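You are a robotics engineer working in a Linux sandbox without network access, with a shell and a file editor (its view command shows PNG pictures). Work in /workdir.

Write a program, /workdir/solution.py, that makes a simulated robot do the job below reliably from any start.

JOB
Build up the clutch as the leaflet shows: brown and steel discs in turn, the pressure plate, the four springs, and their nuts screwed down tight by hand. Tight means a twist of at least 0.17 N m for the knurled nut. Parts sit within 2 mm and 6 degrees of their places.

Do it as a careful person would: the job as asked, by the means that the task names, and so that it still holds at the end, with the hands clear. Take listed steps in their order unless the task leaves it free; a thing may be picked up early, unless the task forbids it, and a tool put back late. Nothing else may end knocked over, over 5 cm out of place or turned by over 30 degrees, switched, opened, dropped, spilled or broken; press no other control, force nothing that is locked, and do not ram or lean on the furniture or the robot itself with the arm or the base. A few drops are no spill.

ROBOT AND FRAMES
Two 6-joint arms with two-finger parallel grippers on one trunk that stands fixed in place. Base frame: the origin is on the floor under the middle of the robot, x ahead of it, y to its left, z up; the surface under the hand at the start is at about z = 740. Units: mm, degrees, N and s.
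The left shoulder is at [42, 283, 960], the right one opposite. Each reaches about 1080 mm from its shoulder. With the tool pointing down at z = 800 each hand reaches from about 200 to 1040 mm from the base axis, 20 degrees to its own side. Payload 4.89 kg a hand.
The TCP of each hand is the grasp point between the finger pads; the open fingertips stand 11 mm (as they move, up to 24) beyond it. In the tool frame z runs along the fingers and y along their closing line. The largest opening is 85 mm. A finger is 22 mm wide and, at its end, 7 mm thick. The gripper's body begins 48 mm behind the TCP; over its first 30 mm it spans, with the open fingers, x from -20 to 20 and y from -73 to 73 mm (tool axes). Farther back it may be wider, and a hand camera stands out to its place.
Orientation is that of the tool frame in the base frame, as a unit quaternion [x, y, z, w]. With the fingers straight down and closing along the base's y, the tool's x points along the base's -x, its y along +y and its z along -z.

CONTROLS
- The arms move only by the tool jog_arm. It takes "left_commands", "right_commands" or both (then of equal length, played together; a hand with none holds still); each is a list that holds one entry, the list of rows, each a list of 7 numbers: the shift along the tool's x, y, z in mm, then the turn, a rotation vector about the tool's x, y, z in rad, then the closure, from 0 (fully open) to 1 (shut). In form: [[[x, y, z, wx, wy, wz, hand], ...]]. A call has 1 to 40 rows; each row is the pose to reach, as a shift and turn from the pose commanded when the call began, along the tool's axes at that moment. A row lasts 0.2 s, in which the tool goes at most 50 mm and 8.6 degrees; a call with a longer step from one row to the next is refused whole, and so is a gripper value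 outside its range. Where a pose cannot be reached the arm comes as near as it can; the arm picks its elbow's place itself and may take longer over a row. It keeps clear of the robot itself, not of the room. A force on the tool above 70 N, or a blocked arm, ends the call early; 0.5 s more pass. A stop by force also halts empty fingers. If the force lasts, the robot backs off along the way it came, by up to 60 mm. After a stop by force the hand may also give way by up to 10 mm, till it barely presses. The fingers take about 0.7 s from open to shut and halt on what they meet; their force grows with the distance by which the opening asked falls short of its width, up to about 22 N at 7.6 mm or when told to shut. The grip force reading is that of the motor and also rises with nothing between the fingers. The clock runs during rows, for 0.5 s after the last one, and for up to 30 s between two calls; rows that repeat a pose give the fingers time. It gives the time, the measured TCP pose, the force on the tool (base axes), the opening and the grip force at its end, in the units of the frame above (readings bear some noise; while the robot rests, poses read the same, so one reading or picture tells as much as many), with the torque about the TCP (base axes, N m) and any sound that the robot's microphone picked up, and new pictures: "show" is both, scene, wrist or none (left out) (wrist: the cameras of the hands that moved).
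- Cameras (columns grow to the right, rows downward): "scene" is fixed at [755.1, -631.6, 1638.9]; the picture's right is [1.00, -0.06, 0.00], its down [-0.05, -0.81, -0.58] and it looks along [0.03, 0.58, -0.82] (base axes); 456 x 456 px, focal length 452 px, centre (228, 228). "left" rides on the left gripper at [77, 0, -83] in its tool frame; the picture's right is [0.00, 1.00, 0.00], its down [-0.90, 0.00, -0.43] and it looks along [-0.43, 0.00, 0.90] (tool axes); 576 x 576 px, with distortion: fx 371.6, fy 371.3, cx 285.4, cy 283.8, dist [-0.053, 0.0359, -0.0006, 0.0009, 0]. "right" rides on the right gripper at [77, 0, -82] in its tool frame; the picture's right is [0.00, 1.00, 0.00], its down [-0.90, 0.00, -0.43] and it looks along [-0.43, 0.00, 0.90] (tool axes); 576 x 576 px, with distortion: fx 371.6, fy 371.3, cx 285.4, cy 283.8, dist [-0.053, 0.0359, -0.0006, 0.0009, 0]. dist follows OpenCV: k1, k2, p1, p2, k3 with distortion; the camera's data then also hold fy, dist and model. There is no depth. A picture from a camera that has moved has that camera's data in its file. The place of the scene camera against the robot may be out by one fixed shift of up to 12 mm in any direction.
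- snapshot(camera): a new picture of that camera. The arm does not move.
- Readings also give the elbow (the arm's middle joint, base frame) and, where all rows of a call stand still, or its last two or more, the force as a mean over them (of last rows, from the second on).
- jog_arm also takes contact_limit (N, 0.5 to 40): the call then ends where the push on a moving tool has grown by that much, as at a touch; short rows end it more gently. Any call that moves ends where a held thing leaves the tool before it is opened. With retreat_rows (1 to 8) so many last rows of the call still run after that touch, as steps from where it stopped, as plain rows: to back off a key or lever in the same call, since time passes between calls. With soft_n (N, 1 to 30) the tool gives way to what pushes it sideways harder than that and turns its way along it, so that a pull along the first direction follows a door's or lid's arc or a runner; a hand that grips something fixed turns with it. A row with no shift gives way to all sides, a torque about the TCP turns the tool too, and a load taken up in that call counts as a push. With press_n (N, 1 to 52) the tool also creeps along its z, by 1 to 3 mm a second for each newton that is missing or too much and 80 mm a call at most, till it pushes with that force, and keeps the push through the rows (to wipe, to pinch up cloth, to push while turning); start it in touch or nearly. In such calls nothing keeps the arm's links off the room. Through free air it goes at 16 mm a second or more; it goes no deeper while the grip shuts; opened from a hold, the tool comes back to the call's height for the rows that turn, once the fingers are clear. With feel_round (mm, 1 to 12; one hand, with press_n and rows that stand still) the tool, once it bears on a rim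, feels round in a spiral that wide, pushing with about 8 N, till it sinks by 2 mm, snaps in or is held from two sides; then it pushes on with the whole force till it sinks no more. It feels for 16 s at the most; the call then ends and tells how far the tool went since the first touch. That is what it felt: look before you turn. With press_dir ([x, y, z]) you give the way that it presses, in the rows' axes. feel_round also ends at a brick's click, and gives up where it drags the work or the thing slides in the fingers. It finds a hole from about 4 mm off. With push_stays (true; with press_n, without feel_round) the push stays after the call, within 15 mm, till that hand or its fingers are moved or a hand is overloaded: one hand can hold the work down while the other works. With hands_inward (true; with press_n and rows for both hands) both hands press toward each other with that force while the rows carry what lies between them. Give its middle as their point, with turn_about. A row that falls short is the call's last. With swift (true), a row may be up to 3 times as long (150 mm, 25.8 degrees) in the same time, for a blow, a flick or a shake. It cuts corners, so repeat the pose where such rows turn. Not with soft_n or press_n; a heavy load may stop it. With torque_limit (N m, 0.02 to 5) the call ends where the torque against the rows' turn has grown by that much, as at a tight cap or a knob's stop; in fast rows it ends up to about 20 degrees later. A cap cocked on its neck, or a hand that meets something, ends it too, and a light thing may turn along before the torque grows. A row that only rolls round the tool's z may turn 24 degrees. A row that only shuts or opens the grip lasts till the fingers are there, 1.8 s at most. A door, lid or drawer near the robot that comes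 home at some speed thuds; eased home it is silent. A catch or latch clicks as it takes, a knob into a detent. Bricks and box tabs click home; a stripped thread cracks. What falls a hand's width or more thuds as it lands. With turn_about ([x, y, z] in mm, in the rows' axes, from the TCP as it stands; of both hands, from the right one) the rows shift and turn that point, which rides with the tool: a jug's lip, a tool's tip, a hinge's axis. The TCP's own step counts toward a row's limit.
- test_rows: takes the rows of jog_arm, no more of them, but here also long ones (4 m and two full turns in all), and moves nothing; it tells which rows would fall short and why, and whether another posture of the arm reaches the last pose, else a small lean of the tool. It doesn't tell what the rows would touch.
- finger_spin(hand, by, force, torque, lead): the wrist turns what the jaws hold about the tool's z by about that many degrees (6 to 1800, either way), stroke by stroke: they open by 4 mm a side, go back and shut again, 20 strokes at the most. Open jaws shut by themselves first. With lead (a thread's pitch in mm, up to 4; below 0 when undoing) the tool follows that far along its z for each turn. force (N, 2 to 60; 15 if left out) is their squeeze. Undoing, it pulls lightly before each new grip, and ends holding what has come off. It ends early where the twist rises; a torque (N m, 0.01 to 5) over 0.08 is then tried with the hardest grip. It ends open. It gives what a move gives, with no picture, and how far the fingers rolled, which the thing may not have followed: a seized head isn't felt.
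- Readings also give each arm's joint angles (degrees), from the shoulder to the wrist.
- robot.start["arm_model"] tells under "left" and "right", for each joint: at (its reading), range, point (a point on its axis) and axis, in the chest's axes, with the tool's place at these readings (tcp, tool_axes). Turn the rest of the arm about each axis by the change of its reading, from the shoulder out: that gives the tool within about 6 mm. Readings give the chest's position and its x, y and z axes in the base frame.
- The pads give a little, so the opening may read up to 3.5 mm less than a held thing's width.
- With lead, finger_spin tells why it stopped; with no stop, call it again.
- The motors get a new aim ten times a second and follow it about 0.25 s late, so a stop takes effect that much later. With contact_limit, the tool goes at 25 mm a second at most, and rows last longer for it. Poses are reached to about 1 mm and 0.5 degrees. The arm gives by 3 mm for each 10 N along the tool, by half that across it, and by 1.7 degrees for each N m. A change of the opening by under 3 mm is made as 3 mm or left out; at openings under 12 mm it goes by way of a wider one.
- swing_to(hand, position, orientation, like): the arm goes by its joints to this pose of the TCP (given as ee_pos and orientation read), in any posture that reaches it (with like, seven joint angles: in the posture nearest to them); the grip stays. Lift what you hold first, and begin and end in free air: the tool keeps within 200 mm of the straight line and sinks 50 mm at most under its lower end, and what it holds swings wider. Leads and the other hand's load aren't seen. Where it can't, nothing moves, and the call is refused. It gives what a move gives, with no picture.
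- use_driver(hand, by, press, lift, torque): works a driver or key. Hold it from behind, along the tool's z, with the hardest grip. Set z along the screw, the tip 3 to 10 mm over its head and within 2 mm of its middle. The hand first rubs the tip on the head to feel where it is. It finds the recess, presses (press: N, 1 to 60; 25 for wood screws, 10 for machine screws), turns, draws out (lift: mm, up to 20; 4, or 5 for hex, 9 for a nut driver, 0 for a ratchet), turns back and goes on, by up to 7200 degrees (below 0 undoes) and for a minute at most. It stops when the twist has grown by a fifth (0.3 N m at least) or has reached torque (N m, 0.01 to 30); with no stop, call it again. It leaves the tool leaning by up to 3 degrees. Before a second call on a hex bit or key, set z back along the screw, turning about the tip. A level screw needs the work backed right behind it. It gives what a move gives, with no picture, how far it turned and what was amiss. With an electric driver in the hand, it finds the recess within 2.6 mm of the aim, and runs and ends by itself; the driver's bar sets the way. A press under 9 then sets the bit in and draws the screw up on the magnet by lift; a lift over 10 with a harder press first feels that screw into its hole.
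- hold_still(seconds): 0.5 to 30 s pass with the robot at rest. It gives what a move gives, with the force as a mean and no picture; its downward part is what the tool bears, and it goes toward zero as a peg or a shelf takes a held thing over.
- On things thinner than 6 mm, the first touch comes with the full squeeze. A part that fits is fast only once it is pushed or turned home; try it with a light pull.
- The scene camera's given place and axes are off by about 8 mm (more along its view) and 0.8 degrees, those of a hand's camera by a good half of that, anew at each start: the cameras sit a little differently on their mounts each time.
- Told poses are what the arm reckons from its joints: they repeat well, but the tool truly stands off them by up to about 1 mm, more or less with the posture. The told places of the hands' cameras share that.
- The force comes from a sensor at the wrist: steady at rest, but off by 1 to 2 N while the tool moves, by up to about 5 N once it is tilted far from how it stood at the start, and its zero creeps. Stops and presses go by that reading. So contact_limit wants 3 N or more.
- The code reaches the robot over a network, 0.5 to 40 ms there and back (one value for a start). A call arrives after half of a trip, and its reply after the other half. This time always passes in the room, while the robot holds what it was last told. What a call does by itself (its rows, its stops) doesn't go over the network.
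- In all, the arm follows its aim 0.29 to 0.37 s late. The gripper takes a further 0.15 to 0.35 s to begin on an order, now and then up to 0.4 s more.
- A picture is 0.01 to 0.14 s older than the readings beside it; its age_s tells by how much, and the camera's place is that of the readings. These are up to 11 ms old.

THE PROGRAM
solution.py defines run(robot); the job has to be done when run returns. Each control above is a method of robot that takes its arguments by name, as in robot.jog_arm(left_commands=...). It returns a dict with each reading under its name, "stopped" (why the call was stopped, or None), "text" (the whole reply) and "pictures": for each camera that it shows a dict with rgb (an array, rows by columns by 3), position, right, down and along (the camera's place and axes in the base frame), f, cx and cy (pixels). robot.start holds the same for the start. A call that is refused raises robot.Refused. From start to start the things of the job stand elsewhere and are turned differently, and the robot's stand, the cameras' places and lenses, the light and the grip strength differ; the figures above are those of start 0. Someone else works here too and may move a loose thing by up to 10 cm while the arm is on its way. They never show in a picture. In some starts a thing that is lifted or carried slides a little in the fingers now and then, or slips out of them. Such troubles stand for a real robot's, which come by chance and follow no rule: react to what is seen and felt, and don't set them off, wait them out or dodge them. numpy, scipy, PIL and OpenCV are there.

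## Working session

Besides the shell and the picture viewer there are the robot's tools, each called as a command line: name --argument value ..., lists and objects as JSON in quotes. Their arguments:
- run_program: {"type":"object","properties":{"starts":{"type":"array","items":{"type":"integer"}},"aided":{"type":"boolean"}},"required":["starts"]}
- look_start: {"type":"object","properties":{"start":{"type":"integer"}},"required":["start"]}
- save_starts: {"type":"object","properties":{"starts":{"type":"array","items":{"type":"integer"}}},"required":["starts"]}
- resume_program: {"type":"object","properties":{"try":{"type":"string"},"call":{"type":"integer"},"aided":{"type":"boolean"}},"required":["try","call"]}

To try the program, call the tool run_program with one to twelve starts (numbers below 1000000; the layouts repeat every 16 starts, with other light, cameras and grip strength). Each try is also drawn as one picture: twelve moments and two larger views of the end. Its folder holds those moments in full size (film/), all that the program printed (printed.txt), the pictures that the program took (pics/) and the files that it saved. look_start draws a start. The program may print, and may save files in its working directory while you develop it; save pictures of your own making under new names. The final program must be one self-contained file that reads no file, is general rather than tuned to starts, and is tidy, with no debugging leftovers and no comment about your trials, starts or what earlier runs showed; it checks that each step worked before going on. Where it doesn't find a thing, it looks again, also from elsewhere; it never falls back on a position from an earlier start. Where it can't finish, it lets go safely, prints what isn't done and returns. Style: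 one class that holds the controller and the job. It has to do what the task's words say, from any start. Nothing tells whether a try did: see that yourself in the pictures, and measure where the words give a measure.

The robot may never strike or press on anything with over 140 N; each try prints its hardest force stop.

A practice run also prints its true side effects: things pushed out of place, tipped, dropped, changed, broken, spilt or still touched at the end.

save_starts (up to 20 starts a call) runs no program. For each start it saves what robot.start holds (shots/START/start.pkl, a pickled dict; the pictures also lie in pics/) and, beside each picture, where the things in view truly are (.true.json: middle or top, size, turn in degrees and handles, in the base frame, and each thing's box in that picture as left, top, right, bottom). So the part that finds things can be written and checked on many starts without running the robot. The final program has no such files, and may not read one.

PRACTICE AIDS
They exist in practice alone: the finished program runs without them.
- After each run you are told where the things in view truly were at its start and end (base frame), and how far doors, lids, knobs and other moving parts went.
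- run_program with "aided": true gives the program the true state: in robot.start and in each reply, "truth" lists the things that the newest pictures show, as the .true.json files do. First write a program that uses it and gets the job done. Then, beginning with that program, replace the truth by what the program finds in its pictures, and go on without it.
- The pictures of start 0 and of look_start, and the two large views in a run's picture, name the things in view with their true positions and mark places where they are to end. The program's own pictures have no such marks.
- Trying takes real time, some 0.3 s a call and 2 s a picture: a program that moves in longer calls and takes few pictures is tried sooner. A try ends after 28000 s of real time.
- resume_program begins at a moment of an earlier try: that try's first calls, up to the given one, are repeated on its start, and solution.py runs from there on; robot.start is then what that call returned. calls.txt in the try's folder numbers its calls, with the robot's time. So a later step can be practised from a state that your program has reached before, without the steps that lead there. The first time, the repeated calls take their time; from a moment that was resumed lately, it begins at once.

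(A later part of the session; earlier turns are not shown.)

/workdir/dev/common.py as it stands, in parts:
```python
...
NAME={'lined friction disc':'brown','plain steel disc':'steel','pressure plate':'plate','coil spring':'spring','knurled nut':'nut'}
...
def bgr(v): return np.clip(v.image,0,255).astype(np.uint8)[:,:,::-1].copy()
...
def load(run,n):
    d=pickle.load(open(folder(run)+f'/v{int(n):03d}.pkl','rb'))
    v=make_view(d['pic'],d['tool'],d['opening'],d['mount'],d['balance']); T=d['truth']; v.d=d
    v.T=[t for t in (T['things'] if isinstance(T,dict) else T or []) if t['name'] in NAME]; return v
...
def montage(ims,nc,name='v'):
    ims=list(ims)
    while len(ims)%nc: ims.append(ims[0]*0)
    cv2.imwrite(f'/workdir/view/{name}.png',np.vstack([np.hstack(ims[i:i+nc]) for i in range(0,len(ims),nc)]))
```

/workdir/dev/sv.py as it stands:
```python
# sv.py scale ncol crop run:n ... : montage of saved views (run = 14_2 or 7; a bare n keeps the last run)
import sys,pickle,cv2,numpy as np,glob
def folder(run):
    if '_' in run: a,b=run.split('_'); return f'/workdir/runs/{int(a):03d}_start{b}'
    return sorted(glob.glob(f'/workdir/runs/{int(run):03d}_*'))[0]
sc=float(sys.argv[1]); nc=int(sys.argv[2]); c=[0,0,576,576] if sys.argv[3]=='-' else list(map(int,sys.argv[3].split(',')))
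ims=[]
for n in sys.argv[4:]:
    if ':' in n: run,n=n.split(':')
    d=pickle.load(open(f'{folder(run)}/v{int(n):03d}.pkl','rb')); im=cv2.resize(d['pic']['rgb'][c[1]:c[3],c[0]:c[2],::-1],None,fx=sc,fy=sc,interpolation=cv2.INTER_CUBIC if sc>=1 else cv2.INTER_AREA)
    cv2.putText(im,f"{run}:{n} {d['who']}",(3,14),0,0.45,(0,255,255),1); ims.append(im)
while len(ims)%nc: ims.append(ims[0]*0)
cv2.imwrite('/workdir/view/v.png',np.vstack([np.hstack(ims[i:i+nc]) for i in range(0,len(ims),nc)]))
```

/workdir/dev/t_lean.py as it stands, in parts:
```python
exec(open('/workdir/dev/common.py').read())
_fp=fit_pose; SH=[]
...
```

run_program --starts '[16,20,22,23,24,25,26,27,28,29,30,31]' --aided true

```text
start 16: the program ran to its end; ended at 1650 s after 465 calls; force stops 0; side effects: none; picture: runs/019_start16/film.png
truly, at the start (base frame, mm): lined friction disc middle [680.0, 290.0, 753.0], turned -82.0 degrees; plain steel disc middle [704.0, 505.0, 753.0], turned -73.0 degrees; lined friction disc middle [923.0, -96.0, 749.0], turned -102.0 degrees; plain steel disc middle [886.0, 297.0, 753.0], turned -86.0 degrees; lined friction disc middle [886.0, 475.0, 754.0], turned -73.0 degrees; pressure plate middle [952.0, -358.0, 755.0], turned 15.0 degrees; coil spring middle [742.0, -59.0, 754.0], turned -112.0 degrees; coil spring middle [697.0, -55.0, 754.0], turned -37.0 degrees; coil spring middle [798.0, -108.0, 754.0], turned 113.0 degrees; coil spring middle [860.0, -238.0, 754.0], turned -132.0 degrees; knurled nut middle [729.0, 17.0, 746.0], turned 118.0 degrees; knurled nut middle [605.0, -85.0, 746.0], turned 155.0 degrees; knurled nut middle [769.0, -159.0, 746.0], turned 31.0 degrees; knurled nut middle [711.0, -302.0, 746.0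], turned -149.0 degrees
truly, at the end (base frame, mm): lined friction disc middle [830.0, 100.0, 793.0], turned -60.0 degrees; plain steel disc middle [830.0, 100.0, 796.0], turned -90.0 degrees; lined friction disc middle [830.0, 100.0, 798.0], turned -150.0 degrees; lined friction disc middle [830.0, 100.0, 788.0], turned -90.0 degrees; pressure plate middle [830.0, 99.0, 815.0], turned 90.0 degrees; coil spring middle [855.0, 124.0, 824.0], turned -88.0 degrees; coil spring middle [855.0, 75.0, 824.0], turned -39.0 degrees; coil spring middle [805.0, 75.0, 824.0], turned 126.0 degrees; coil spring middle [805.0, 124.0, 824.0], turned -85.0 degrees; knurled nut middle [805.0, 75.0, 844.0], turned 116.0 degrees; knurled nut middle [855.0, 75.0, 844.0], turned -167.0 degrees; knurled nut middle [855.0, 124.0, 844.0], turned 81.0 degrees; knurled nut middle [805.0, 124.0, 844.0], turned -102.0 degrees
The clutch is built up.

start 20: the program ran to its end; ended at 1445 s after 471 calls; force stops 0; side effects: none; picture: runs/019_start20/film.png
truly, at the start (base frame, mm): lined friction disc middle [758.0, 347.0, 754.0], turned -82.0 degrees; plain steel disc middle [758.0, 530.0, 753.0], turned -70.0 degrees; lined friction disc middle [942.0, -52.0, 754.0], turned -104.0 degrees; plain steel disc middle [936.0, 347.0, 753.0], turned -86.0 degrees; lined friction disc middle [936.0, 525.0, 754.0], turned -73.0 degrees; pressure plate middle [969.0, -337.0, 755.0], turned -175.0 degrees; coil spring middle [799.0, 15.0, 754.0], turned -173.0 degrees; coil spring middle [779.0, -91.0, 754.0], turned -36.0 degrees; coil spring middle [740.0, -208.0, 754.0], turned -166.0 degrees; coil spring middle [778.0, -309.0, 754.0], turned -163.0 degrees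; knurled nut middle [718.0, 143.0, 746.0], turned 119.0 degrees; knurled nut middle [755.0, -17.0, 746.0], turned -66.0 degrees; knurled nut middle [809.0, -191.0, 746.0], turned 76.0 degrees; knurled nut middle [734.0, -150.0, 746.0], turned -29.0 degrees
truly, at the end (base frame, mm): lined friction disc middle [880.0, 150.0, 793.0], turned -90.0 degrees; plain steel disc middle [880.0, 150.0, 796.0], turned -59.0 degrees; lined friction disc middle [880.0, 150.0, 798.0], turned 180.0 degrees; lined friction disc middle [880.0, 149.0, 788.0], turned -90.0 degrees; pressure plate middle [880.0, 149.0, 815.0], turned -90.0 degrees; coil spring middle [905.0, 175.0, 824.0], turned -163.0 degrees; coil spring middle [904.0, 125.0, 824.0], turned -21.0 degrees; coil spring middle [856.0, 125.0, 824.0], turned -147.0 degrees; coil spring middle [855.0, 175.0, 824.0], turned -111.0 degrees; knurled nut middle [905.0, 174.0, 844.0], turned 162.0 degrees; knurled nut middle [855.0, 125.0, 844.0], turned -36.0 degrees; knurled nut middle [855.0, 174.0, 844.0], turned 121.0 degrees; knurled nut middle [905.0, 125.0, 844.0], turned 33.0 degrees
The clutch is built up.

start 22: the program ran to its end; ended at 1472 s after 463 calls; force stops 0; side effects: none; picture: runs/019_start22/film.png
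truly, at the start (base frame, mm): lined friction disc middle [708.0, 297.0, 754.0], turned -82.0 degrees; plain steel disc middle [708.0, 475.0, 753.0], turned -70.0 degrees; lined friction disc middle [886.0, -97.0, 754.0], turned -101.0 degrees; plain steel disc middle [886.0, 297.0, 753.0], turned -86.0 degrees; lined friction disc middle [886.0, 475.0, 754.0], turned -73.0 degrees; pressure plate middle [920.0, -287.0, 755.0], turned 99.0 degrees; coil spring middle [657.0, 23.0, 754.0], turned -96.0 degrees; coil spring middle [768.0, -63.0, 754.0], turned -14.0 degrees; coil spring middle [648.0, -100.0, 754.0], turned 68.0 degrees; coil spring middle [748.0, -248.0, 754.0], turned 173.0 degrees; knurled nut middle [722.0, -36.0, 746.0], turned 165.0 degrees; knurled nut middle [661.0, -31.0, 746.0], turned 159.0 degrees; knurled nut middle [796.0, -229.0, 746.0], turned 46.0 degrees; knurled nut middle [795.0, -371.0, 746.0], turned 22.0 degrees
truly, at the end (base frame, mm): lined friction disc middle [830.0, 100.0, 793.0], turned -90.0 degrees; lined friction disc middle [830.0, 100.0, 798.0], turned 0.0 degrees; lined friction disc middle [830.0, 100.0, 788.0], turned -90.0 degrees; pressure plate middle [830.0, 100.0, 815.0], turned 180.0 degrees; coil spring middle [805.0, 75.0, 824.0], turned -94.0 degrees; coil spring middle [855.0, 125.0, 824.0], turned 2.0 degrees; coil spring middle [854.0, 75.0, 824.0], turned 82.0 degrees; coil spring middle [805.0, 126.0, 824.0], turned -161.0 degrees; knurled nut middle [855.0, 125.0, 844.0], turned -164.0 degrees; knurled nut middle [855.0, 75.0, 844.0], turned -164.0 degrees; knurled nut middle [805.0, 75.0, 844.0], turned 104.0 degrees; knurled nut middle [805.0, 125.0, 844.0], turned 75.0 degrees
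The clutch is built up.

start 23: the program ran to its end; ended at 1488 s after 461 calls; force stops 0; side effects: none; picture: runs/019_start23/film.png
truly, at the start (base frame, mm): lined friction disc middle [758.0, 297.0, 754.0], turned -82.0 degrees; plain steel disc middle [758.0, 475.0, 753.0], turned -70.0 degrees; lined friction disc middle [936.0, -97.0, 754.0], turned -101.0 degrees; plain steel disc middle [936.0, 297.0, 753.0], turned -86.0 degrees; lined friction disc middle [936.0, 475.0, 754.0], turned -73.0 degrees; pressure plate middle [906.0, -363.0, 755.0], turned -80.0 degrees; coil spring middle [815.0, -6.0, 754.0], turned -103.0 degrees; coil spring middle [686.0, -78.0, 754.0], turned 125.0 degrees; coil spring middle [885.0, -257.0, 754.0], turned 169.0 degrees; coil spring middle [682.0, -290.0, 754.0], turned -178.0 degrees; knurled nut middle [780.0, 75.0, 746.0], turned -89.0 degrees; knurled nut middle [662.0, -7.0, 746.0], turned -139.0 degrees; knurled nut middle [766.0, -150.0, 746.0], turned -81.0 degrees; knurled nut middle [755.0, -247.0, 746.0], turned -6.0 degrees
truly, at the end (base frame, mm): lined friction disc middle [880.0, 100.0, 793.0], turned -90.0 degrees; plain steel disc middle [880.0, 100.0, 796.0], turned -150.0 degrees; lined friction disc middle [880.0, 100.0, 798.0], turned 180.0 degrees; lined friction disc middle [880.0, 99.0, 788.0], turned -90.0 degrees; pressure plate middle [880.0, 100.0, 815.0], turned 0.0 degrees; coil spring middle [855.0, 75.0, 824.0], turned -22.0 degrees; coil spring middle [904.0, 75.0, 824.0], turned 133.0 degrees; coil spring middle [854.0, 124.0, 824.0], turned -155.0 degrees; coil spring middle [904.0, 125.0, 824.0], turned -146.0 degrees; knurled nut middle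 [855.0, 124.0, 844.0], turned -84.0 degrees; knurled nut middle [905.0, 124.0, 844.0], turned -96.0 degrees; knurled nut middle [905.0, 75.0, 844.0], turned -51.0 degrees; knurled nut middle [855.0, 75.0, 844.0], turned 36.0 degrees
The clutch is built up.

start 24: the program ran to its end; ended at 1430 s after 445 calls; force stops 0; side effects: none; picture: runs/019_start24/film.png
truly, at the start (base frame, mm): lined friction disc middle [708.0, 247.0, 754.0], turned -82.0 degrees; plain steel disc middle [708.0, 425.0, 753.0], turned -70.0 degrees; lined friction disc middle [880.0, -146.0, 754.0], turned -106.0 degrees; plain steel disc middle [886.0, 247.0, 753.0], turned -86.0 degrees; lined friction disc middle [886.0, 425.0, 754.0], turned -73.0 degrees; pressure plate middle [985.0, -345.0, 755.0], turned -79.0 degrees; coil spring middle [652.0, 2.0, 754.0], turned -27.0 degrees; coil spring middle [696.0, -59.0, 754.0], turned -33.0 degrees; coil spring middle [807.0, -304.0, 754.0], turned -66.0 degrees; coil spring middle [721.0, -285.0, 754.0], turned 51.0 degrees; knurled nut middle [680.0, -192.0, 746.0], turned -139.0 degrees; knurled nut middle [761.0, -106.0, 746.0], turned -85.0 degrees; knurled nut middle [622.0, -163.0, 746.0], turned -173.0 degrees; knurled nut middle [860.0, -408.0, 746.0], turned 4.0 degrees
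truly, at the end (base frame, mm): lined friction disc middle [830.0, 50.0, 793.0], turned -90.0 degrees; plain steel disc middle [830.0, 50.0, 796.0], turned -150.0 degrees; lined friction disc middle [830.0, 50.0, 798.0], turned 180.0 degrees; lined friction disc middle [830.0, 49.0, 788.0], turned -60.0 degrees; pressure plate middle [830.0, 49.0, 815.0], turned 0.0 degrees; coil spring middle [855.0, 74.0, 824.0], turned -26.0 degrees; coil spring middle [855.0, 26.0, 824.0], turned -25.0 degrees; coil spring middle [805.0, 75.0, 824.0], turned -35.0 degrees; coil spring middle [805.0, 24.0, 824.0], turned 85.0 degrees; knurled nut middle [855.0, 74.0, 844.0], turned -120.0 degrees; knurled nut middle [855.0, 25.0, 844.0], turned -49.0 degrees; knurled nut middle [805.0, 25.0, 844.0], turned -153.0 degrees; knurled nut middle [805.0, 74.0, 844.0], turned 55.0 degrees
The clutch is built up.

start 25: the program ran to its end; ended at 2511 s after 524 calls; force stops 0; side effects: none; picture: runs/019_start25/film.png
truly, at the start (base frame, mm): lined friction disc middle [758.0, 297.0, 754.0], turned -82.0 degrees; plain steel disc middle [758.0, 475.0, 753.0], turned -70.0 degrees; lined friction disc middle [965.0, -94.0, 753.0], turned -99.0 degrees; plain steel disc middle [936.0, 297.0, 753.0], turned -86.0 degrees; lined friction disc middle [945.0, 477.0, 754.0], turned -75.0 degrees; pressure plate middle [989.0, -299.0, 755.0], turned -60.0 degrees; coil spring middle [802.0, 5.0, 754.0], turned 121.0 degrees; coil spring middle [821.0, -139.0, 754.0], turned -81.0 degrees; coil spring middle [781.0, -96.0, 754.0], turned 42.0 degrees; coil spring middle [773.0, -173.0, 754.0], turned 102.0 degrees; knurled nut middle [676.0, 9.0, 746.0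], turned 80.0 degrees; knurled nut middle [733.0, -186.0, 746.0], turned -8.0 degrees; knurled nut middle [736.0, -276.0, 746.0], turned 52.0 degrees; knurled nut middle [663.0, -321.0, 746.0], turned 54.0 degrees
truly, at the end (base frame, mm): lined friction disc middle [880.0, 100.0, 793.0], turned -90.0 degrees; plain steel disc middle [880.0, 100.0, 796.0], turned -150.0 degrees; lined friction disc middle [880.0, 100.0, 798.0], turned 0.0 degrees; lined friction disc middle [880.0, 100.0, 788.0], turned -90.0 degrees; pressure plate middle [880.0, 100.0, 815.0], turned 0.0 degrees; coil spring middle [856.0, 124.0, 824.0], turned 31.0 degrees; coil spring middle [854.0, 75.0, 824.0], turned -68.0 degrees; coil spring middle [905.0, 75.0, 824.0], turned 54.0 degrees; coil spring middle [904.0, 125.0, 824.0], turned 105.0 degrees; knurled nut middle [905.0, 124.0, 844.0], turned 108.0 degrees; knurled nut middle [905.0, 75.0, 844.0], turned 63.0 degrees; knurled nut middle [855.0, 124.0, 844.0], turned 98.0 degrees; knurled nut middle [855.0, 75.0, 844.0], turned 107.0 degrees
The clutch is built up.

start 26: the program ran to its end; ended at 1528 s after 488 calls; force stops 0; side effects: none; picture: runs/019_start26/film.png
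truly, at the start (base frame, mm): lined friction disc middle [758.0, 297.0, 754.0], turned -82.0 degrees; plain steel disc middle [729.0, 480.0, 752.0], turned -71.0 degrees; lined friction disc middle [936.0, -97.0, 754.0], turned -101.0 degrees; plain steel disc middle [936.0, 297.0, 753.0], turned -86.0 degrees; lined friction disc middle [936.0, 475.0, 754.0], turned -73.0 degrees; pressure plate middle [925.0, -405.0, 755.0], turned -38.0 degrees; coil spring middle [800.0, -59.0, 754.0], turned -108.0 degrees; coil spring middle [779.0, -113.0, 754.0], turned 14.0 degrees; coil spring middle [818.0, -174.0, 754.0], turned -25.0 degrees; coil spring middle [939.0, -232.0, 754.0], turned -12.0 degrees; knurled nut middle [723.0, 66.0, 746.0], turned -76.0 degrees; knurled nut middle [689.0, 17.0, 746.0], turned 104.0 degrees; knurled nut middle [704.0, -110.0, 746.0], turned -175.0 degrees; knurled nut middle [725.0, -263.0, 746.0], turned -70.0 degrees
truly, at the end (base frame, mm): lined friction disc middle [880.0, 100.0, 793.0], turned -90.0 degrees; plain steel disc middle [880.0, 99.0, 796.0], turned -60.0 degrees; lined friction disc middle [880.0, 99.0, 798.0], turned -30.0 degrees; lined friction disc middle [880.0, 99.0, 788.0], turned -90.0 degrees; pressure plate middle [880.0, 100.0, 815.0], turned 0.0 degrees; coil spring middle [904.0, 125.0, 824.0], turned -89.0 degrees; coil spring middle [905.0, 75.0, 824.0], turned 34.0 degrees; coil spring middle [855.0, 75.0, 824.0], turned 0.0 degrees; coil spring middle [855.0, 124.0, 824.0], turned 25.0 degrees; knurled nut middle [905.0, 124.0, 844.0], turned -50.0 degrees; knurled nut middle [855.0, 75.0, 844.0], turned 127.0 degrees; knurled nut middle [905.0, 75.0, 844.0], turned -144.0 degrees; knurled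 nut middle [855.0, 124.0, 844.0], turned -32.0 degrees
The clutch is built up.

start 27: the program ran to its end; ended at 1549 s after 461 calls; force stops 0; side effects: none; picture: runs/019_start27/film.png
truly, at the start (base frame, mm): lined friction disc middle [726.0, 340.0, 752.0], turned -80.0 degrees; plain steel disc middle [752.0, 527.0, 753.0], turned -73.0 degrees; lined friction disc middle [936.0, -47.0, 754.0], turned -101.0 degrees; plain steel disc middle [936.0, 347.0, 753.0], turned -86.0 degrees; lined friction disc middle [943.0, 526.0, 754.0], turned -76.0 degrees; pressure plate middle [954.0, -225.0, 755.0], turned -10.0 degrees; coil spring middle [748.0, 133.0, 754.0], turned 93.0 degrees; coil spring middle [709.0, -80.0, 754.0], turned -80.0 degrees; coil spring middle [763.0, -135.0, 754.0], turned 172.0 degrees; coil spring middle [796.0, -191.0, 754.0], turned 80.0 degrees; knurled nut middle [695.0, 122.0, 746.0], turned 64.0 degrees; knurled nut middle [690.0, 74.0, 746.0], turned 170.0 degrees; knurled nut middle [663.0, -146.0, 746.0], turned 149.0 degrees; knurled nut middle [782.0, -236.0, 746.0], turned 68.0 degrees
truly, at the end (base frame, mm): lined friction disc middle [880.0, 150.0, 788.0], turned -60.0 degrees; plain steel disc middle [880.0, 150.0, 796.0], turned -150.0 degrees; lined friction disc middle [880.0, 149.0, 798.0], turned 180.0 degrees; lined friction disc middle [880.0, 150.0, 793.0], turned -90.0 degrees; pressure plate middle [880.0, 149.0, 815.0], turned 0.0 degrees; coil spring middle [855.0, 126.0, 824.0], turned 91.0 degrees; coil spring middle [905.0, 174.0, 824.0], turned -55.0 degrees; coil spring middle [905.0, 125.0, 824.0], turned -168.0 degrees; coil spring middle [855.0, 175.0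, 824.0], turned 98.0 degrees; knurled nut middle [855.0, 125.0, 844.0], turned 92.0 degrees; knurled nut middle [905.0, 174.0, 844.0], turned -124.0 degrees; knurled nut middle [905.0, 125.0, 844.0], turned 175.0 degrees; knurled nut middle [855.0, 174.0, 844.0], turned 131.0 degrees
The clutch is built up.

start 28: the program ran to its end; ended at 1430 s after 342 calls; force stops 0; side effects: none; picture: runs/019_start28/film.png
truly, at the start (base frame, mm): lined friction disc middle [708.0, 247.0, 754.0], turned -82.0 degrees; plain steel disc middle [700.0, 428.0, 753.0], turned -71.0 degrees; lined friction disc middle [886.0, -147.0, 754.0], turned -101.0 degrees; plain steel disc middle [886.0, 247.0, 753.0], turned -86.0 degrees; lined friction disc middle [886.0, 425.0, 754.0], turned -73.0 degrees; pressure plate middle [880.0, -387.0, 755.0], turned -149.0 degrees; coil spring middle [647.0, -21.0, 754.0], turned -73.0 degrees; coil spring middle [770.0, -162.0, 754.0], turned 160.0 degrees; coil spring middle [686.0, -142.0, 754.0], turned -5.0 degrees; coil spring middle [763.0, -337.0, 754.0], turned 85.0 degrees; knurled nut middle [694.0, -1.0, 746.0], turned -103.0 degrees; knurled nut middle [679.0, -212.0, 746.0], turned -86.0 degrees; knurled nut middle [718.0, -326.0, 746.0], turned 97.0 degrees; knurled nut middle [641.0, -312.0, 746.0], turned 108.0 degrees
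truly, at the end (base frame, mm): lined friction disc middle [830.0, 50.0, 793.0], turned -90.0 degrees; lined friction disc middle [830.0, 50.0, 798.0], turned -150.0 degrees; pressure plate middle [831.0, 50.0, 815.0], turned -90.0 degrees; coil spring middle [854.0, 75.0, 824.0], turned -71.0 degrees; coil spring middle [805.0, 25.0, 824.0], turned 172.0 degrees; coil spring middle [854.0, 26.0, 824.0], turned 1.0 degrees; coil spring middle [805.0, 75.0, 824.0], turned 111.0 degrees; knurled nut middle [855.0, 25.0, 844.0], turned -58.0 degrees; knurled nut middle [718.0, -326.0, 746.0], turned 97.0 degrees; knurled nut middle [641.0, -312.0, 746.0], turned 108.0 degrees
Stopped: a nut did not come down tight. Not done: tighten nut 1, start nut 2, tighten nut 2, start nut 3, tighten nut 3, start nut 4, tighten nut 4.

start 29: the program ran to its end; ended at 1551 s after 366 calls; force stops 0; side effects: none; picture: runs/019_start29/film.png
truly, at the start (base frame, mm): lined friction disc middle [758.0, 247.0, 754.0], turned -82.0 degrees; plain steel disc middle [758.0, 425.0, 753.0], turned -70.0 degrees; lined friction disc middle [936.0, -147.0, 754.0], turned -101.0 degrees; plain steel disc middle [936.0, 247.0, 753.0], turned -86.0 degrees; lined friction disc middle [1011.0, 425.0, 749.0], turned -73.0 degrees; pressure plate middle [968.0, -324.0, 755.0], turned -73.0 degrees; coil spring middle [684.0, 41.0, 754.0], turned -42.0 degrees; coil spring middle [727.0, -176.0, 754.0], turned 6.0 degrees; coil spring middle [823.0, -115.0, 754.0], turned 81.0 degrees; coil spring middle [819.0, -248.0, 754.0], turned -104.0 degrees; knurled nut middle [759.0, -58.0, 746.0], turned -26.0 degrees; knurled nut middle [709.0, -50.0, 746.0],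 turned -94.0 degrees; knurled nut middle [680.0, -210.0, 746.0], turned -158.0 degrees; knurled nut middle [817.0, -331.0, 746.0], turned 93.0 degrees
truly, at the end (base frame, mm): lined friction disc middle [880.0, 50.0, 788.0], turned -90.0 degrees; lined friction disc middle [880.0, 50.0, 798.0], turned -90.0 degrees; lined friction disc middle [880.0, 50.0, 793.0], turned -150.0 degrees; pressure plate middle [880.0, 50.0, 815.0], turned 0.0 degrees; coil spring middle [856.0, 25.0, 824.0], turned -48.0 degrees; coil spring middle [904.0, 75.0, 824.0], turned 23.0 degrees; coil spring middle [904.0, 26.0, 824.0], turned 88.0 degrees; coil spring middle [855.0, 74.0, 824.0], turned -70.0 degrees; knurled nut middle [759.0, -58.0, 746.0], turned -26.0 degrees; knurled nut middle [905.0, 25.0, 844.0], turned -69.0 degrees; knurled nut middle [680.0, -210.0, 746.0], turned -158.0 degrees; knurled nut middle [817.0, -331.0, 746.0], turned 93.0 degrees
Stopped: a nut did not come down tight. Not done: tighten nut 1, start nut 2, tighten nut 2, start nut 3, tighten nut 3, start nut 4, tighten nut 4.

start 30: the program ran to its end; ended at 1513 s after 483 calls; force stops 0; side effects: none; picture: runs/019_start30/film.png
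truly, at the start (base frame, mm): lined friction disc middle [758.0, 247.0, 754.0], turned -82.0 degrees; plain steel disc middle [758.0, 425.0, 753.0], turned -70.0 degrees; lined friction disc middle [944.0, -153.0, 754.0], turned -100.0 degrees; plain steel disc middle [936.0, 247.0, 753.0], turned -86.0 degrees; lined friction disc middle [942.0, 423.0, 754.0], turned -77.0 degrees; pressure plate middle [938.0, -326.0, 755.0], turned -91.0 degrees; coil spring middle [766.0, 16.0, 754.0], turned 18.0 degrees; coil spring middle [726.0, -62.0, 754.0], turned -116.0 degrees; coil spring middle [779.0, -196.0, 754.0], turned 57.0 degrees; coil spring middle [830.0, -275.0, 754.0], turned 66.0 degrees; knurled nut middle [673.0, -59.0, 746.0], turned 129.0 degrees; knurled nut middle [728.0, -132.0, 746.0], turned -92.0 degrees; knurled nut middle [667.0, -218.0, 746.0], turned 17.0 degrees; knurled nut middle [719.0, -226.0, 746.0], turned -105.0 degrees
truly, at the end (base frame, mm): lined friction disc middle [880.0, 50.0, 793.0], turned -90.0 degrees; plain steel disc middle [880.0, 50.0, 796.0], turned -150.0 degrees; lined friction disc middle [880.0, 50.0, 798.0], turned -60.0 degrees; plain steel disc middle [880.0, 50.0, 790.0], turned -89.0 degrees; lined friction disc middle [880.0, 49.0, 788.0], turned -90.0 degrees; pressure plate middle [880.0, 50.0, 815.0], turned -90.0 degrees; coil spring middle [905.0, 75.0, 824.0], turned 9.0 degrees; coil spring middle [904.0, 25.0, 824.0], turned -103.0 degrees; coil spring middle [855.0, 26.0, 824.0], turned 65.0 degrees; coil spring middle [855.0, 74.0, 824.0], turned 87.0 degrees; knurled nut middle [905.0, 74.0, 844.0], turned 155.0 degrees; knurled nut middle [905.0, 25.0, 844.0], turned -46.0 degrees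; knurled nut middle [855.0, 25.0, 844.0], turned 55.0 degrees; knurled nut middle [855.0, 74.0, 844.0], turned -67.0 degrees
The clutch is built up.

start 31: the program ran to its end; ended at 1457 s after 450 calls; force stops 0; side effects: none; picture: runs/019_start31/film.png
truly, at the start (base frame, mm): lined friction disc middle [681.0, 396.0, 749.0], turned -84.0 degrees; plain steel disc middle [708.0, 575.0, 753.0], turned -70.0 degrees; lined friction disc middle [886.0, 3.0, 754.0], turned -101.0 degrees; plain steel disc middle [886.0, 397.0, 753.0], turned -86.0 degrees; lined friction disc middle [886.0, 575.0, 754.0], turned -73.0 degrees; pressure plate middle [972.0, -181.0, 755.0], turned -90.0 degrees; coil spring middle [731.0, 121.0, 754.0], turned -62.0 degrees; coil spring middle [693.0, 13.0, 754.0], turned 14.0 degrees; coil spring middle [751.0, -112.0, 754.0], turned 82.0 degrees; coil spring middle [907.0, -281.0, 754.0], turned 52.0 degrees; knurled nut middle [638.0, 83.0, 746.0], turned -178.0 degrees; knurled nut middle [768.0, 5.0, 746.0], turned 69.0 degrees; knurled nut middle [750.0, -42.0, 746.0], turned 80.0 degrees; knurled nut middle [643.0, -224.0, 746.0], turned 128.0 degrees
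truly, at the end (base frame, mm): lined friction disc middle [830.0, 200.0, 793.0], turned -90.0 degrees; plain steel disc middle [830.0, 200.0, 796.0], turned -150.0 degrees; lined friction disc middle [830.0, 200.0, 798.0], turned -90.0 degrees; lined friction disc middle [830.0, 200.0, 788.0], turned -90.0 degrees; pressure plate middle [830.0, 200.0, 815.0], turned -90.0 degrees; coil spring middle [806.0, 175.0, 824.0], turned -83.0 degrees; coil spring middle [855.0, 225.0, 824.0], turned 29.0 degrees; coil spring middle [855.0, 175.0, 824.0], turned 102.0 degrees; coil spring middle [805.0, 224.0, 824.0], turned 97.0 degrees; knurled nut middle [855.0, 175.0, 844.0], turned -132.0 degrees; knurled nut middle [805.0, 225.0, 844.0], turned 99.0 degrees; knurled nut middle [805.0, 175.0, 844.0], turned 86.0 degrees; knurled nut middle [855.0, 225.0, 844.0], turned 161.0 degrees
The clutch is built up.
```

```bash
cd /workdir; for s in 28 29 25 16; do echo "== $s"; sed -n '/MARK .* tighten/,$p' runs/019_start$s/log.txt | grep "post \|spin\|MARK" | sed -E 's/.*spin.*\} t[0-9]+ \[[0-9.]+ [0-9.]+ ([0-9.]+)\].* op ([0-9.]+) [0-9.]+ (.{0,50}).*/S\1 \3/; s/   post nut/p/' | tr '\n' ';' | cut -c1-900; echo; done; echo; for s in 16 20 22 23 24 25 26 27 28 29 30 31; do echo "$s: $(grep -c 'left the tool' runs/019_start$s/log.txt) $(grep 'FALSE\|LOST\|left the tool\|heard\|survey' runs/019_start$s/log.txt | tail -n +2 | cut -c1-60 | tr '\n' ';' | cut -c1-300)"; done
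```

```text
== 28
== MARK 291 tighten ;p 103.0;S863.6  fingers rolled: 720.0 strokes: 6;p 101.1;S862.9  fingers rolled: 720.0 strokes: 6;p 98.8;S863.5 it turns too hard, or the strokes slip, at about 0;p 98.2;S864.4  fingers rolled: 594.0 strokes: 10;p 98.5;S864.9  fingers rolled: 690.0 strokes: 9;p 98.3;S864.5  fingers rolled: 720.0 strokes: 6;p 98.2;S864.1  fingers rolled: 720.0 strokes: 6;p 98.2;S864.2  fingers rolled: 594.0 strokes: 10;p 98.1;S864.3  fingers rolled: 603.0 strokes: 10;p 98.2;S864.4  fingers rolled: 720.0 strokes: 8;p 98.3;S864.5  fingers rolled: 720.0 strokes: 6;p 98.0;S864.1 it turns too hard, or the strokes slip, at about 0;p 98.5;S865.0 it turns too hard, or the strokes slip, at about 0;p 98.2;S864.7 it turns too hard, or the strokes slip, at about 0;== MARK 342 end;

== 29
== MARK 316 tighten ;p 102.8;S859.6  fingers rolled: 720.0 strokes: 6;p 100.9;S863.5  fingers rolled: 720.0 strokes: 6;p 98.9;S863.7 it turns too hard, or the strokes slip, at about 0;p 98.1;S866.7  fingers rolled: 626.0 strokes: 8;p 98.0;S866.0  fingers rolled: 603.0 strokes: 10;p 98.6;S868.5  fingers rolled: 626.0 strokes: 10;p 98.1;S865.4 it turns too hard, or the strokes slip, at about 0;p 98.5;S865.3  fingers rolled: 603.0 strokes: 10;p 98.2;S865.1  fingers rolled: 567.0 strokes: 10;p 98.4;S865.2 it turns too hard, or the strokes slip, at about 0;p 98.3;S865.7 it turns too hard, or the strokes slip, at about 0;p 98.2;S867.5  fingers rolled: 619.0 strokes: 10;p 98.5;S864.9  fingers rolled: 568.0 strokes: 10;p 98.4;S865.9  fingers rolled: 574.0 strokes: 8;== MARK 366 end;

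== 25
== MARK 312 tighten ;p 103.5;S862.3  fingers rolled: 720.0 strokes: 6;p 101.6;S862.4  fingers rolled: 720.0 strokes: 6;p 99.5;S863.7 the twist at the wrist rose to the torque asked fo;p 99.1;S863.5 the twist at the wrist rose to the torque asked fo;p 98.9;== MARK 335 mount_part nut ;S867.9  fingers rolled: 450.0 strokes: 4;p 103.4;== MARK 357 tighten ;p 103.4;S862.1  fingers rolled: 720.0 strokes: 6;p 101.7;S863.0  fingers rolled: 720.0 strokes: 6;p 99.3;S863.0 the twist at the wrist rose to the torque asked fo;p 98.9;S863.4  fingers rolled: 438.0 strokes: 8;p 98.9;S862.3  fingers rolled: 567.0 strokes: 8;p 99.0;S863.3 the twist at the wrist rose to the torque asked fo;p 99.2;S863.0 the twist at the wrist rose to the torque asked fo;p 99.1;== MARK 387 mount_part nut ;S870.3  fingers rolled: 450.0 strokes: 4;p 103.4;== MARK 416 tighten ;p 103.8;S862.7  fingers rolled: 720.0 strokes: 6;p 1

== 16
== MARK 310 tighten ;p 103.2;S862.2  fingers rolled: 720.0 strokes: 6;p 101.2;S863.6  fingers rolled: 720.0 strokes: 6;p 99.0;S863.8 the twist at the wrist rose to the torque asked fo;p 98.5;S864.6 the twist at the wrist rose to the torque asked fo;p 98.6;== MARK 327 mount_part nut ;S868.7  fingers rolled: 450.0 strokes: 4;p 103.0;== MARK 350 tighten ;p 103.4;S862.0  fingers rolled: 720.0 strokes: 6;p 101.3;S863.2  fingers rolled: 720.0 strokes: 6;p 99.5;S863.7 the twist at the wrist rose to the torque asked fo;p 98.4;S864.1 the twist at the wrist rose to the torque asked fo;p 98.4;== MARK 372 mount_part nut ;S868.0  fingers rolled: 450.0 strokes: 4;p 103.1;== MARK 399 tighten ;p 103.5;S861.4  fingers rolled: 720.0 strokes: 6;p 101.3;S862.4  fingers rolled: 720.0 strokes: 6;p 99.3;S863.6 the twist at the wrist rose to the torque asked fo;p 98.6;S863.9 the twist at the wrist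 rose to the t


16: 0 << FALSE 115 carry;<< FALSE 126 pick;
20: 0    in_hand brown LOST 0.19 change [-0.3 -0.1 5.0] [-0.1 3.0 ;<< FALSE 119 carry;
22: 0 << FALSE 343 relay;<< FALSE 405 relay;
23: 0 << FALSE 118 carry;
24: 0 << FALSE 344 pick;
25: 0    in_hand spring LOST 0.39 change [0.2 0.0 -0.3] [-0.5 0.1 ;<< FALSE 260 carry;
26: 0 << FALSE 118 carry;<< FALSE 118 put_down;<< FALSE 118 put_down;<< FALSE 118 put_down;<< FALSE 118 put_down;<< FALSE 118 put_down;<< FALSE 118 put_down;<< FALSE 118 put_down;<< FALSE 118 put_down;<< FALSE 118 put_down;<< FALSE 118 put_down;<< FALSE 118 put_down;<< FALSE 118 put_down;<< FALSE 137 pick
27: 1 33 carry>haul>move l 16  t68 [794.2 200.0 899.1] F [-0.3 0.2;<< FALSE 33 carry;
28: 0 
29: 0 << FALSE 157 pick;
30: 0 << FALSE 252 pick;
31: 0 << FALSE 147 pick;
```

```bash
cd /workdir; grep -h "too hard" runs/019_start*/log.txt | sed -E 's/.*(it turns too hard.*)/\1/' | head -3; grep -h "too hard" runs/019_start28/printed.txt | head -2;  grep -n "too hard" runs/019_start28/calls.txt | head -3 | cut -c1-400; for s in 16 20 22 23 24 25 26 27 28 29 30 31; do echo "$s: grip $(grep 'pick>move l 5 ' runs/019_start$s/log.txt | awk '{print $NF}' | sort -n | tail -1) torque-stops $(grep -c 'torque asked' runs/019_start$s/log.txt) hard $(grep -c 'too hard' runs/019_start$s/log.txt) spins $(grep -c 'tighten>spin' runs/019_start$s/log.txt)"; done; grep "spin" runs/019_start28/log.txt | sed -n 3,7p | cut -c1-330
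```

```text
it turns too hard, or the strokes slip, at about 0.25 N m fingers rolled: 391.0 strokes: 6
it turns too hard, or the strokes slip, at about 0.25 N m fingers rolled: 177.0 strokes: 4
it turns too hard, or the strokes slip, at about 0.25 N m fingers rolled: 177.0 strokes: 4
16: grip 27.3 torque-stops 9 hard 0 spins 18
20: grip 31.3 torque-stops 8 hard 0 spins 16
22: grip 37.2 torque-stops 8 hard 0 spins 16
23: grip 42.3 torque-stops 8 hard 0 spins 16
24: grip 33.0 torque-stops 8 hard 0 spins 16
25: grip 25.2 torque-stops 11 hard 5 spins 32
26: grip 39.3 torque-stops 8 hard 0 spins 16
27: grip 27.3 torque-stops 8 hard 0 spins 16
28: grip 20.1 torque-stops 0 hard 4 spins 14
29: grip 23.2 torque-stops 0 hard 4 spins 14
30: grip 35.2 torque-stops 8 hard 0 spins 16
31: grip 37.1 torque-stops 8 hard 0 spins 16
301 f>tighten>spin l 0 {'by': 720, 'lead': 1.0, 'force': 15, 'torque': 0.27} t648 [854.9 24.7 862.9] F [0.4 -0.5 -1.0] M [0.11 0.05 -0.01] op 36.0 0.0  fingers rolled: 720.0 strokes: 6
304 f>tighten>spin l 0 {'by': 720, 'lead': 1.0, 'force': 15, 'torque': 0.27} t725 [855.1 25.1 863.5] F [-0.5 -0.1 -0.1] M [0.04 -0.07 -0.02] op 35.7 0.0 it turns too hard, or the strokes slip, at about 0.23 N m fingers rolled: 590.0 strokes: 9
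307 f>tighten>spin l 0 {'by': 720, 'lead': 1.0, 'force': 15, 'torque': 0.27} t804 [854.7 24.9 864.4] F [-0.5 0.4 -0.2] M [-0.05 -0.10 -0.03] op 36.7 0.1  fingers rolled: 594.0 strokes: 10
310 f>tighten>spin l 0 {'by': 720, 'lead': 1.0, 'force': 15, 'torque': 0.27} t878 [855.6 24.9 864.9] F [0.1 0.6 -0.3] M [-0.06 0.02 -0.01] op 36.7 0.0  fingers rolled: 690.0 strokes: 9
313 f>tighten>spin l 0 {'by': 720, 'lead': 1.0, 'force': 15, 'torque': 0.27} t940 [855.1 24.8 864.5] F [0.2 -0.9 -0.9] M [0.15 0.03 -0.02] op 36.0 0.1  fingers rolled: 720.0 strokes: 6
```

```bash
cd /workdir; p(){ grep -B$3 -A$4 -m1 "$2" runs/019_start$1/log.txt | grep -v "pick>open_to" | sed -E 's/ (br|st|pl|sp)\[[-0-9. ]*\]t[01]y-?[0-9]+//g' | cut -c1-185; echo; }; p 16 "FALSE 115" 8 3; p 20 "LOST" 6 4; p 23 "FALSE 118" 6 2; p 26 "FALSE 118 carry" 6 3; p 27 "left the tool" 4 1
```

```text
107 carry>haul>move l 15  t195 [828.3 167.2 848.8] F [0.0 0.3 -0.5] M [-0.03 0.00 0.02] op 19.6 26.5 
108 LOOK in_hand l
   in_hand brown  0.75 change [0.1 0.4 1.6] [0.3 1.6 0.1] est-true [0.3 0.8 -1.8] tilt 1.6/0 yaw -0.0
109 f>carry>move l 6 {'contact_limit': 6} t197 [827.6 168.2 832.7] F [-0.7 1.1 0.4] M [0.09 -0.07 0.05] op 19.6 26.8 
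   settled 4 [0.24 0.39 0.07] 0.04
114 LOOK in_hand l
   in_hand brown  0.74 change [0.0 -0.5 -1.8] [-0.3 -1.7 -0.2] est-true [0.1 0.2 -0.1] tilt 1.7/1 yaw -0.3
115 f>carry>move l 5 {'contact_limit': 6} t204 [827.2 166.9 834.2] F [0.0 1.0 -0.8] M [0.10 0.03 0.01] op 19.6 26.7 stopped in row 5 (left hand): the force on the tool changed 
<< FALSE 115 carry
>> 115 recover 
>> 115 empty_hand 
>> 115 put_down 

   settled 4 [0.21 -0.39 0.40] 0.14
116 f>pick>move l 8 {'contact_limit': 5} t199 [879.3 -35.6 771.5] F [0.6 -0.5 0.3] M [0.10 0.10 0.05] op 37.2 0.1 
118 f>pick>move l 5  t202 [878.2 -34.5 816.7] F [0.6 -0.2 -0.1] M [0.04 0.12 -0.01] op 19.6 31.0 
>> 118 carry 
119 LOOK in_hand l 
   in_hand brown LOST 0.19 change [-0.3 -0.1 5.0] [-0.1 3.0 -0.1] est-true [7.0 -0.9 -5.1] tilt 1.8/1 yaw -0.4
<< FALSE 119 carry
>> 119 recover 
>> 119 empty_hand 
>> 119 put_down 

   in_hand brown  0.77 change [0.0 -0.1 -0.1] [0.1 -0.1 -0.0] est-true [-0.6 -0.4 0.1] tilt 0.3/0 yaw 0.1
112 f>carry>move l 6 {'contact_limit': 6} t207 [880.8 167.4 831.1] F [0.8 2.4 1.3] M [0.22 0.01 -0.01] op 19.5 41.8 
   settled 4 [-0.01 1.39 -0.13] 0.25
117 LOOK in_hand l
   in_hand brown  0.83 change [-0.0 -0.1 -0.1] [0.1 -0.1 0.0] est-true [-0.1 0.0 0.6] tilt 0.3/0 yaw 0.1
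118 f>carry>move l 5 {'contact_limit': 6} t214 [880.8 167.6 830.6] F [-0.5 1.7 1.2] M [0.18 -0.07 0.02] op 19.5 41.4 stopped in row 4 (left hand): the force on the tool changed 
<< FALSE 118 carry
>> 118 recover 
>> 118 empty_hand 

   in_hand brown  0.80 change [-0.0 -0.1 0.0] [0.3 -0.1 0.1] est-true [0.7 -0.5 0.1] tilt 0.6/0 yaw 0.2
115 f>carry>move l 6 {'contact_limit': 6} t207 [880.5 166.8 832.2] F [0.1 1.7 0.3] M [-0.01 0.03 -0.03] op 19.5 38.4 stopped in row 6 (left hand): the force on the tool changed 
116 f>carry>move l 3  t208 [880.5 166.0 845.1] F [0.5 0.8 -0.4] M [-0.10 0.07 -0.04] op 19.5 38.6 
117 LOOK in_hand l
   in_hand brown  0.77 change [-0.0 -0.1 -0.0] [0.3 -0.1 0.0] est-true [0.3 -0.9 0.7] tilt 0.5/0 yaw 0.1
118 f>carry>move l 6 {'contact_limit': 6} t210 [880.8 166.9 832.4] F [0.4 0.5 -0.3] M [-0.06 0.03 -0.02] op 19.5 38.3 stopped in row 6 (left hand): the force on the tool changed 
<< FALSE 118 carry
>> 118 recover 
>> 118 empty_hand 
>> 118 put_down 

31 f>pick>move l 5  t66 [735.8 276.5 810.8] F [-0.3 0.0 -0.6] M [0.01 -0.05 -0.02] op 19.5 27.1 
>> 31 carry 
32 LOOK in_hand l 
   in_hand brown  0.97 change [-0.1 0.6 0.0] [0.1 -0.1 0.0] est-true [0.3 0.5 0.3] tilt 9.4/9 yaw -0.1
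33 carry>haul>move l 16  t68 [794.2 200.0 899.1] F [-0.3 0.2 -0.4] M [-0.02 -0.02 -0.02] op 0.0 19.9 stopped in row 8 (left hand): the held thing left the tool;  heard: thud
<< FALSE 33 carry
```

```bash
cd /workdir; p(){ grep -B$3 -A$4 -m1 "$2" runs/019_start$1/log.txt | grep -v "pick>open_to" | sed -E 's/ (br|st|pl|sp)\[[-0-9. ]*\]t[01]y-?[0-9]+//g' | cut -c1-165; echo; }; p 16 "FALSE 126 pick" 7 1; p 24 "FALSE 344" 4 1;  p 29 "FALSE 157" 4 1; p 30 "FALSE 252" 4 1; p 31 "FALSE 147" 4 1; p 26 "FALSE 137" 4 1; p 22 "FALSE 343" 2 1; grep -h "in_hand spring" runs/019_start*/log.txt | sed 's/LOST//' | awk '{print $3}' | sort -n | head -20 | tr '\n' ' '; python dev/sv.py 0.6 4 - 19_25:260 19_20:119 19_20:111
```

```text
118 put_down>let_go>open_to l 3  t215 [701.5 -142.3 767.6] F [0.2 0.5 0.9] M [-0.16 0.10 0.01] op 33.2 0.0 
119 put_down>let_go>move l 5  t216 [702.1 -142.3 817.4] F [0.0 0.6 -1.8] M [-0.16 0.02 0.01] op 33.6 0.1 
121 recover>look_from>open_to l 3  t222 [672.1 -142.4 1069.7] F [-0.1 0.5 -0.8] M [-0.08 0.00 -0.01] op 85.2 0.0 
122 LOOK look_from l 
>> 122 pick left brown[655 -192 741]t0 
124 LOOK look_from l 
126 LOOK pick l 
<< FALSE 126 pick
>> 126 pick left brown[655 -192 741]t0 

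>> 339 pick left nut[622 -163 740]t0 
341 find_again>look_from>open_to l 3  t930 [602.6 -163.8 940.7] F [0.1 0.6 0.1] M [-0.09 0.01 0.02] op 85.1 0.0 
342 LOOK look_from l 
344 LOOK pick l 
<< FALSE 344 pick
>> 344 pick left nut[622 -163 740]t0 

152 put_down>let_go>move r 5  t293 [675.9 308.4 840.8] F [-1.4 -1.0 -0.7] M [0.18 -0.23 -0.01] op 38.4 0.0 
>> 152 pick left plate[680 312 739]t0 
155 LOOK look_from l 
157 LOOK pick l 
<< FALSE 157 pick
>> 157 pick left plate[680 310 746]t6 

>> 246 pick right spring[829 -275 740]t0 
249 find_again>look_from>open_to r 3  t459 [808.8 -275.0 939.9] F [0.3 0.5 -0.7] M [-0.04 0.01 0.00] op 85.3 0.1 
250 LOOK look_from r 
252 LOOK pick r 
<< FALSE 252 pick
>> 252 relay spring[830 -275 740]t0 

142 put_down>let_go>move r 5  t261 [637.9 204.7 829.3] F [-0.2 -0.3 -1.0] M [0.05 -0.05 -0.01] op 38.0 0.0 
>> 142 pick left plate[640 208 740]t0 
145 LOOK look_from l 
147 LOOK pick l 
<< FALSE 147 pick
>> 147 pick left plate[639 208 740]t0 

134 f>pick>move l 8 {'contact_limit': 5} t245 [879.0 -65.1 771.5] F [-0.2 0.3 0.9] M [-0.04 -0.03 -0.02] op 37.0 0.1 
137 f>pick>move l 4  t251 [879.5 -64.9 796.5] F [0.0 0.7 0.2] M [-0.12 -0.01 -0.06] op 37.3 0.2 
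<< FALSE 137 pick
>> 137 pick left brown[936 -98 753]t0 

== MARK 343 mount_part nut 
>> 343 relay nut[1099 237 740]t0 
<< FALSE 343 relay
>> 343 relay nut[797 -229 741]t0 

0.39 0.44 0.47 0.47 0.48 0.48 0.50 0.50 0.52 0.52 0.52 0.52 0.53 0.55 0.55 0.55 0.56 0.56 0.56 0.56 
```

```bash
cd /workdir; cat > dev/t_close.py <<'E'
exec(open('/workdir/dev/common.py').read())
ims=[]
for run,a,b,kind,xy in [('19_16',124,126,'brown',(655,-192)),('19_24',342,344,'nut',(622,-163)),('19_29',155,157,'plate',(680,312)),('19_30',250,252,'spring',(829,-275)),('19_31',145,147,'plate',(640,208))]:
    vs=[load(run,a),load(run,b)]
    print(run,kind,*[min([t for t in v.T if NAME[t['name']]==kind],key=lambda t:norm(np.subtract(t['centre'][:2],xy)))['centre'] for v in vs])
    ims.append(bgr(vs[1]))
for run,n in (('19_25',260),('19_20',119)):
    ims.append(bgr(load(run,n)))
montage([cv2.resize(i,None,fx=.6,fy=.6) for i in ims],4)
E
python dev/t_close.py; grep -A5 "^134 " runs/019_start26/log.txt | cut -c1-170; grep -B12 "^116 f>pick" runs/019_start20/log.txt | cut -c1-150 | tail -7
```

```text
19_16 brown [656.0, -193.0, 742.0] [662.0, -163.0, 742.0]
19_24 nut [622.0, -163.0, 746.0] [674.0, -194.0, 747.0]
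19_29 plate [679.0, 312.0, 761.0] [721.0, 313.0, 761.0]
19_30 spring [830.0, -275.0, 754.0] [845.0, -209.0, 754.0]
19_31 plate [640.0, 208.0, 755.0] [661.0, 266.0, 755.0]
134 f>pick>move l 8 {'contact_limit': 5} t245 [879.0 -65.1 771.5] F [-0.2 0.3 0.9] M [-0.04 -0.03 -0.02] op 37.0 0.1 
135 f>pick>open_to l 3  t247 [876.9 -64.0 773.3] F [-16.9 8.3 4.0] M [-0.06 -0.42 -0.11] op 24.1 38.2 
136 f>pick>open_to l 3  t250 [877.0 -64.1 773.3] F [-0.4 1.1 0.5] M [-0.16 -0.08 -0.05] op 37.3 0.1 
137 f>pick>move l 4  t251 [879.5 -64.9 796.5] F [0.0 0.7 0.2] M [-0.12 -0.01 -0.06] op 37.3 0.2 
<< FALSE 137 pick
>> 137 pick left brown[936 -98 753]t0 
   basket steel 54.3 [0.0 0.0 54.3] t0.0 y0.0
== MARK 107 mount_part brown
>> 107 pick left brown[942 -51 752]t0 
109 LOOK look_from l 
111 LOOK pick l 
   settled 4 [0.21 -0.39 0.40] 0.14
116 f>pick>move l 8 {'contact_limit': 5} t199 [879.3 -35.6 771.5] F [0.6 -0.5 0.3] M [0.10 0.10 0.05] op 37.2 0.1 
```

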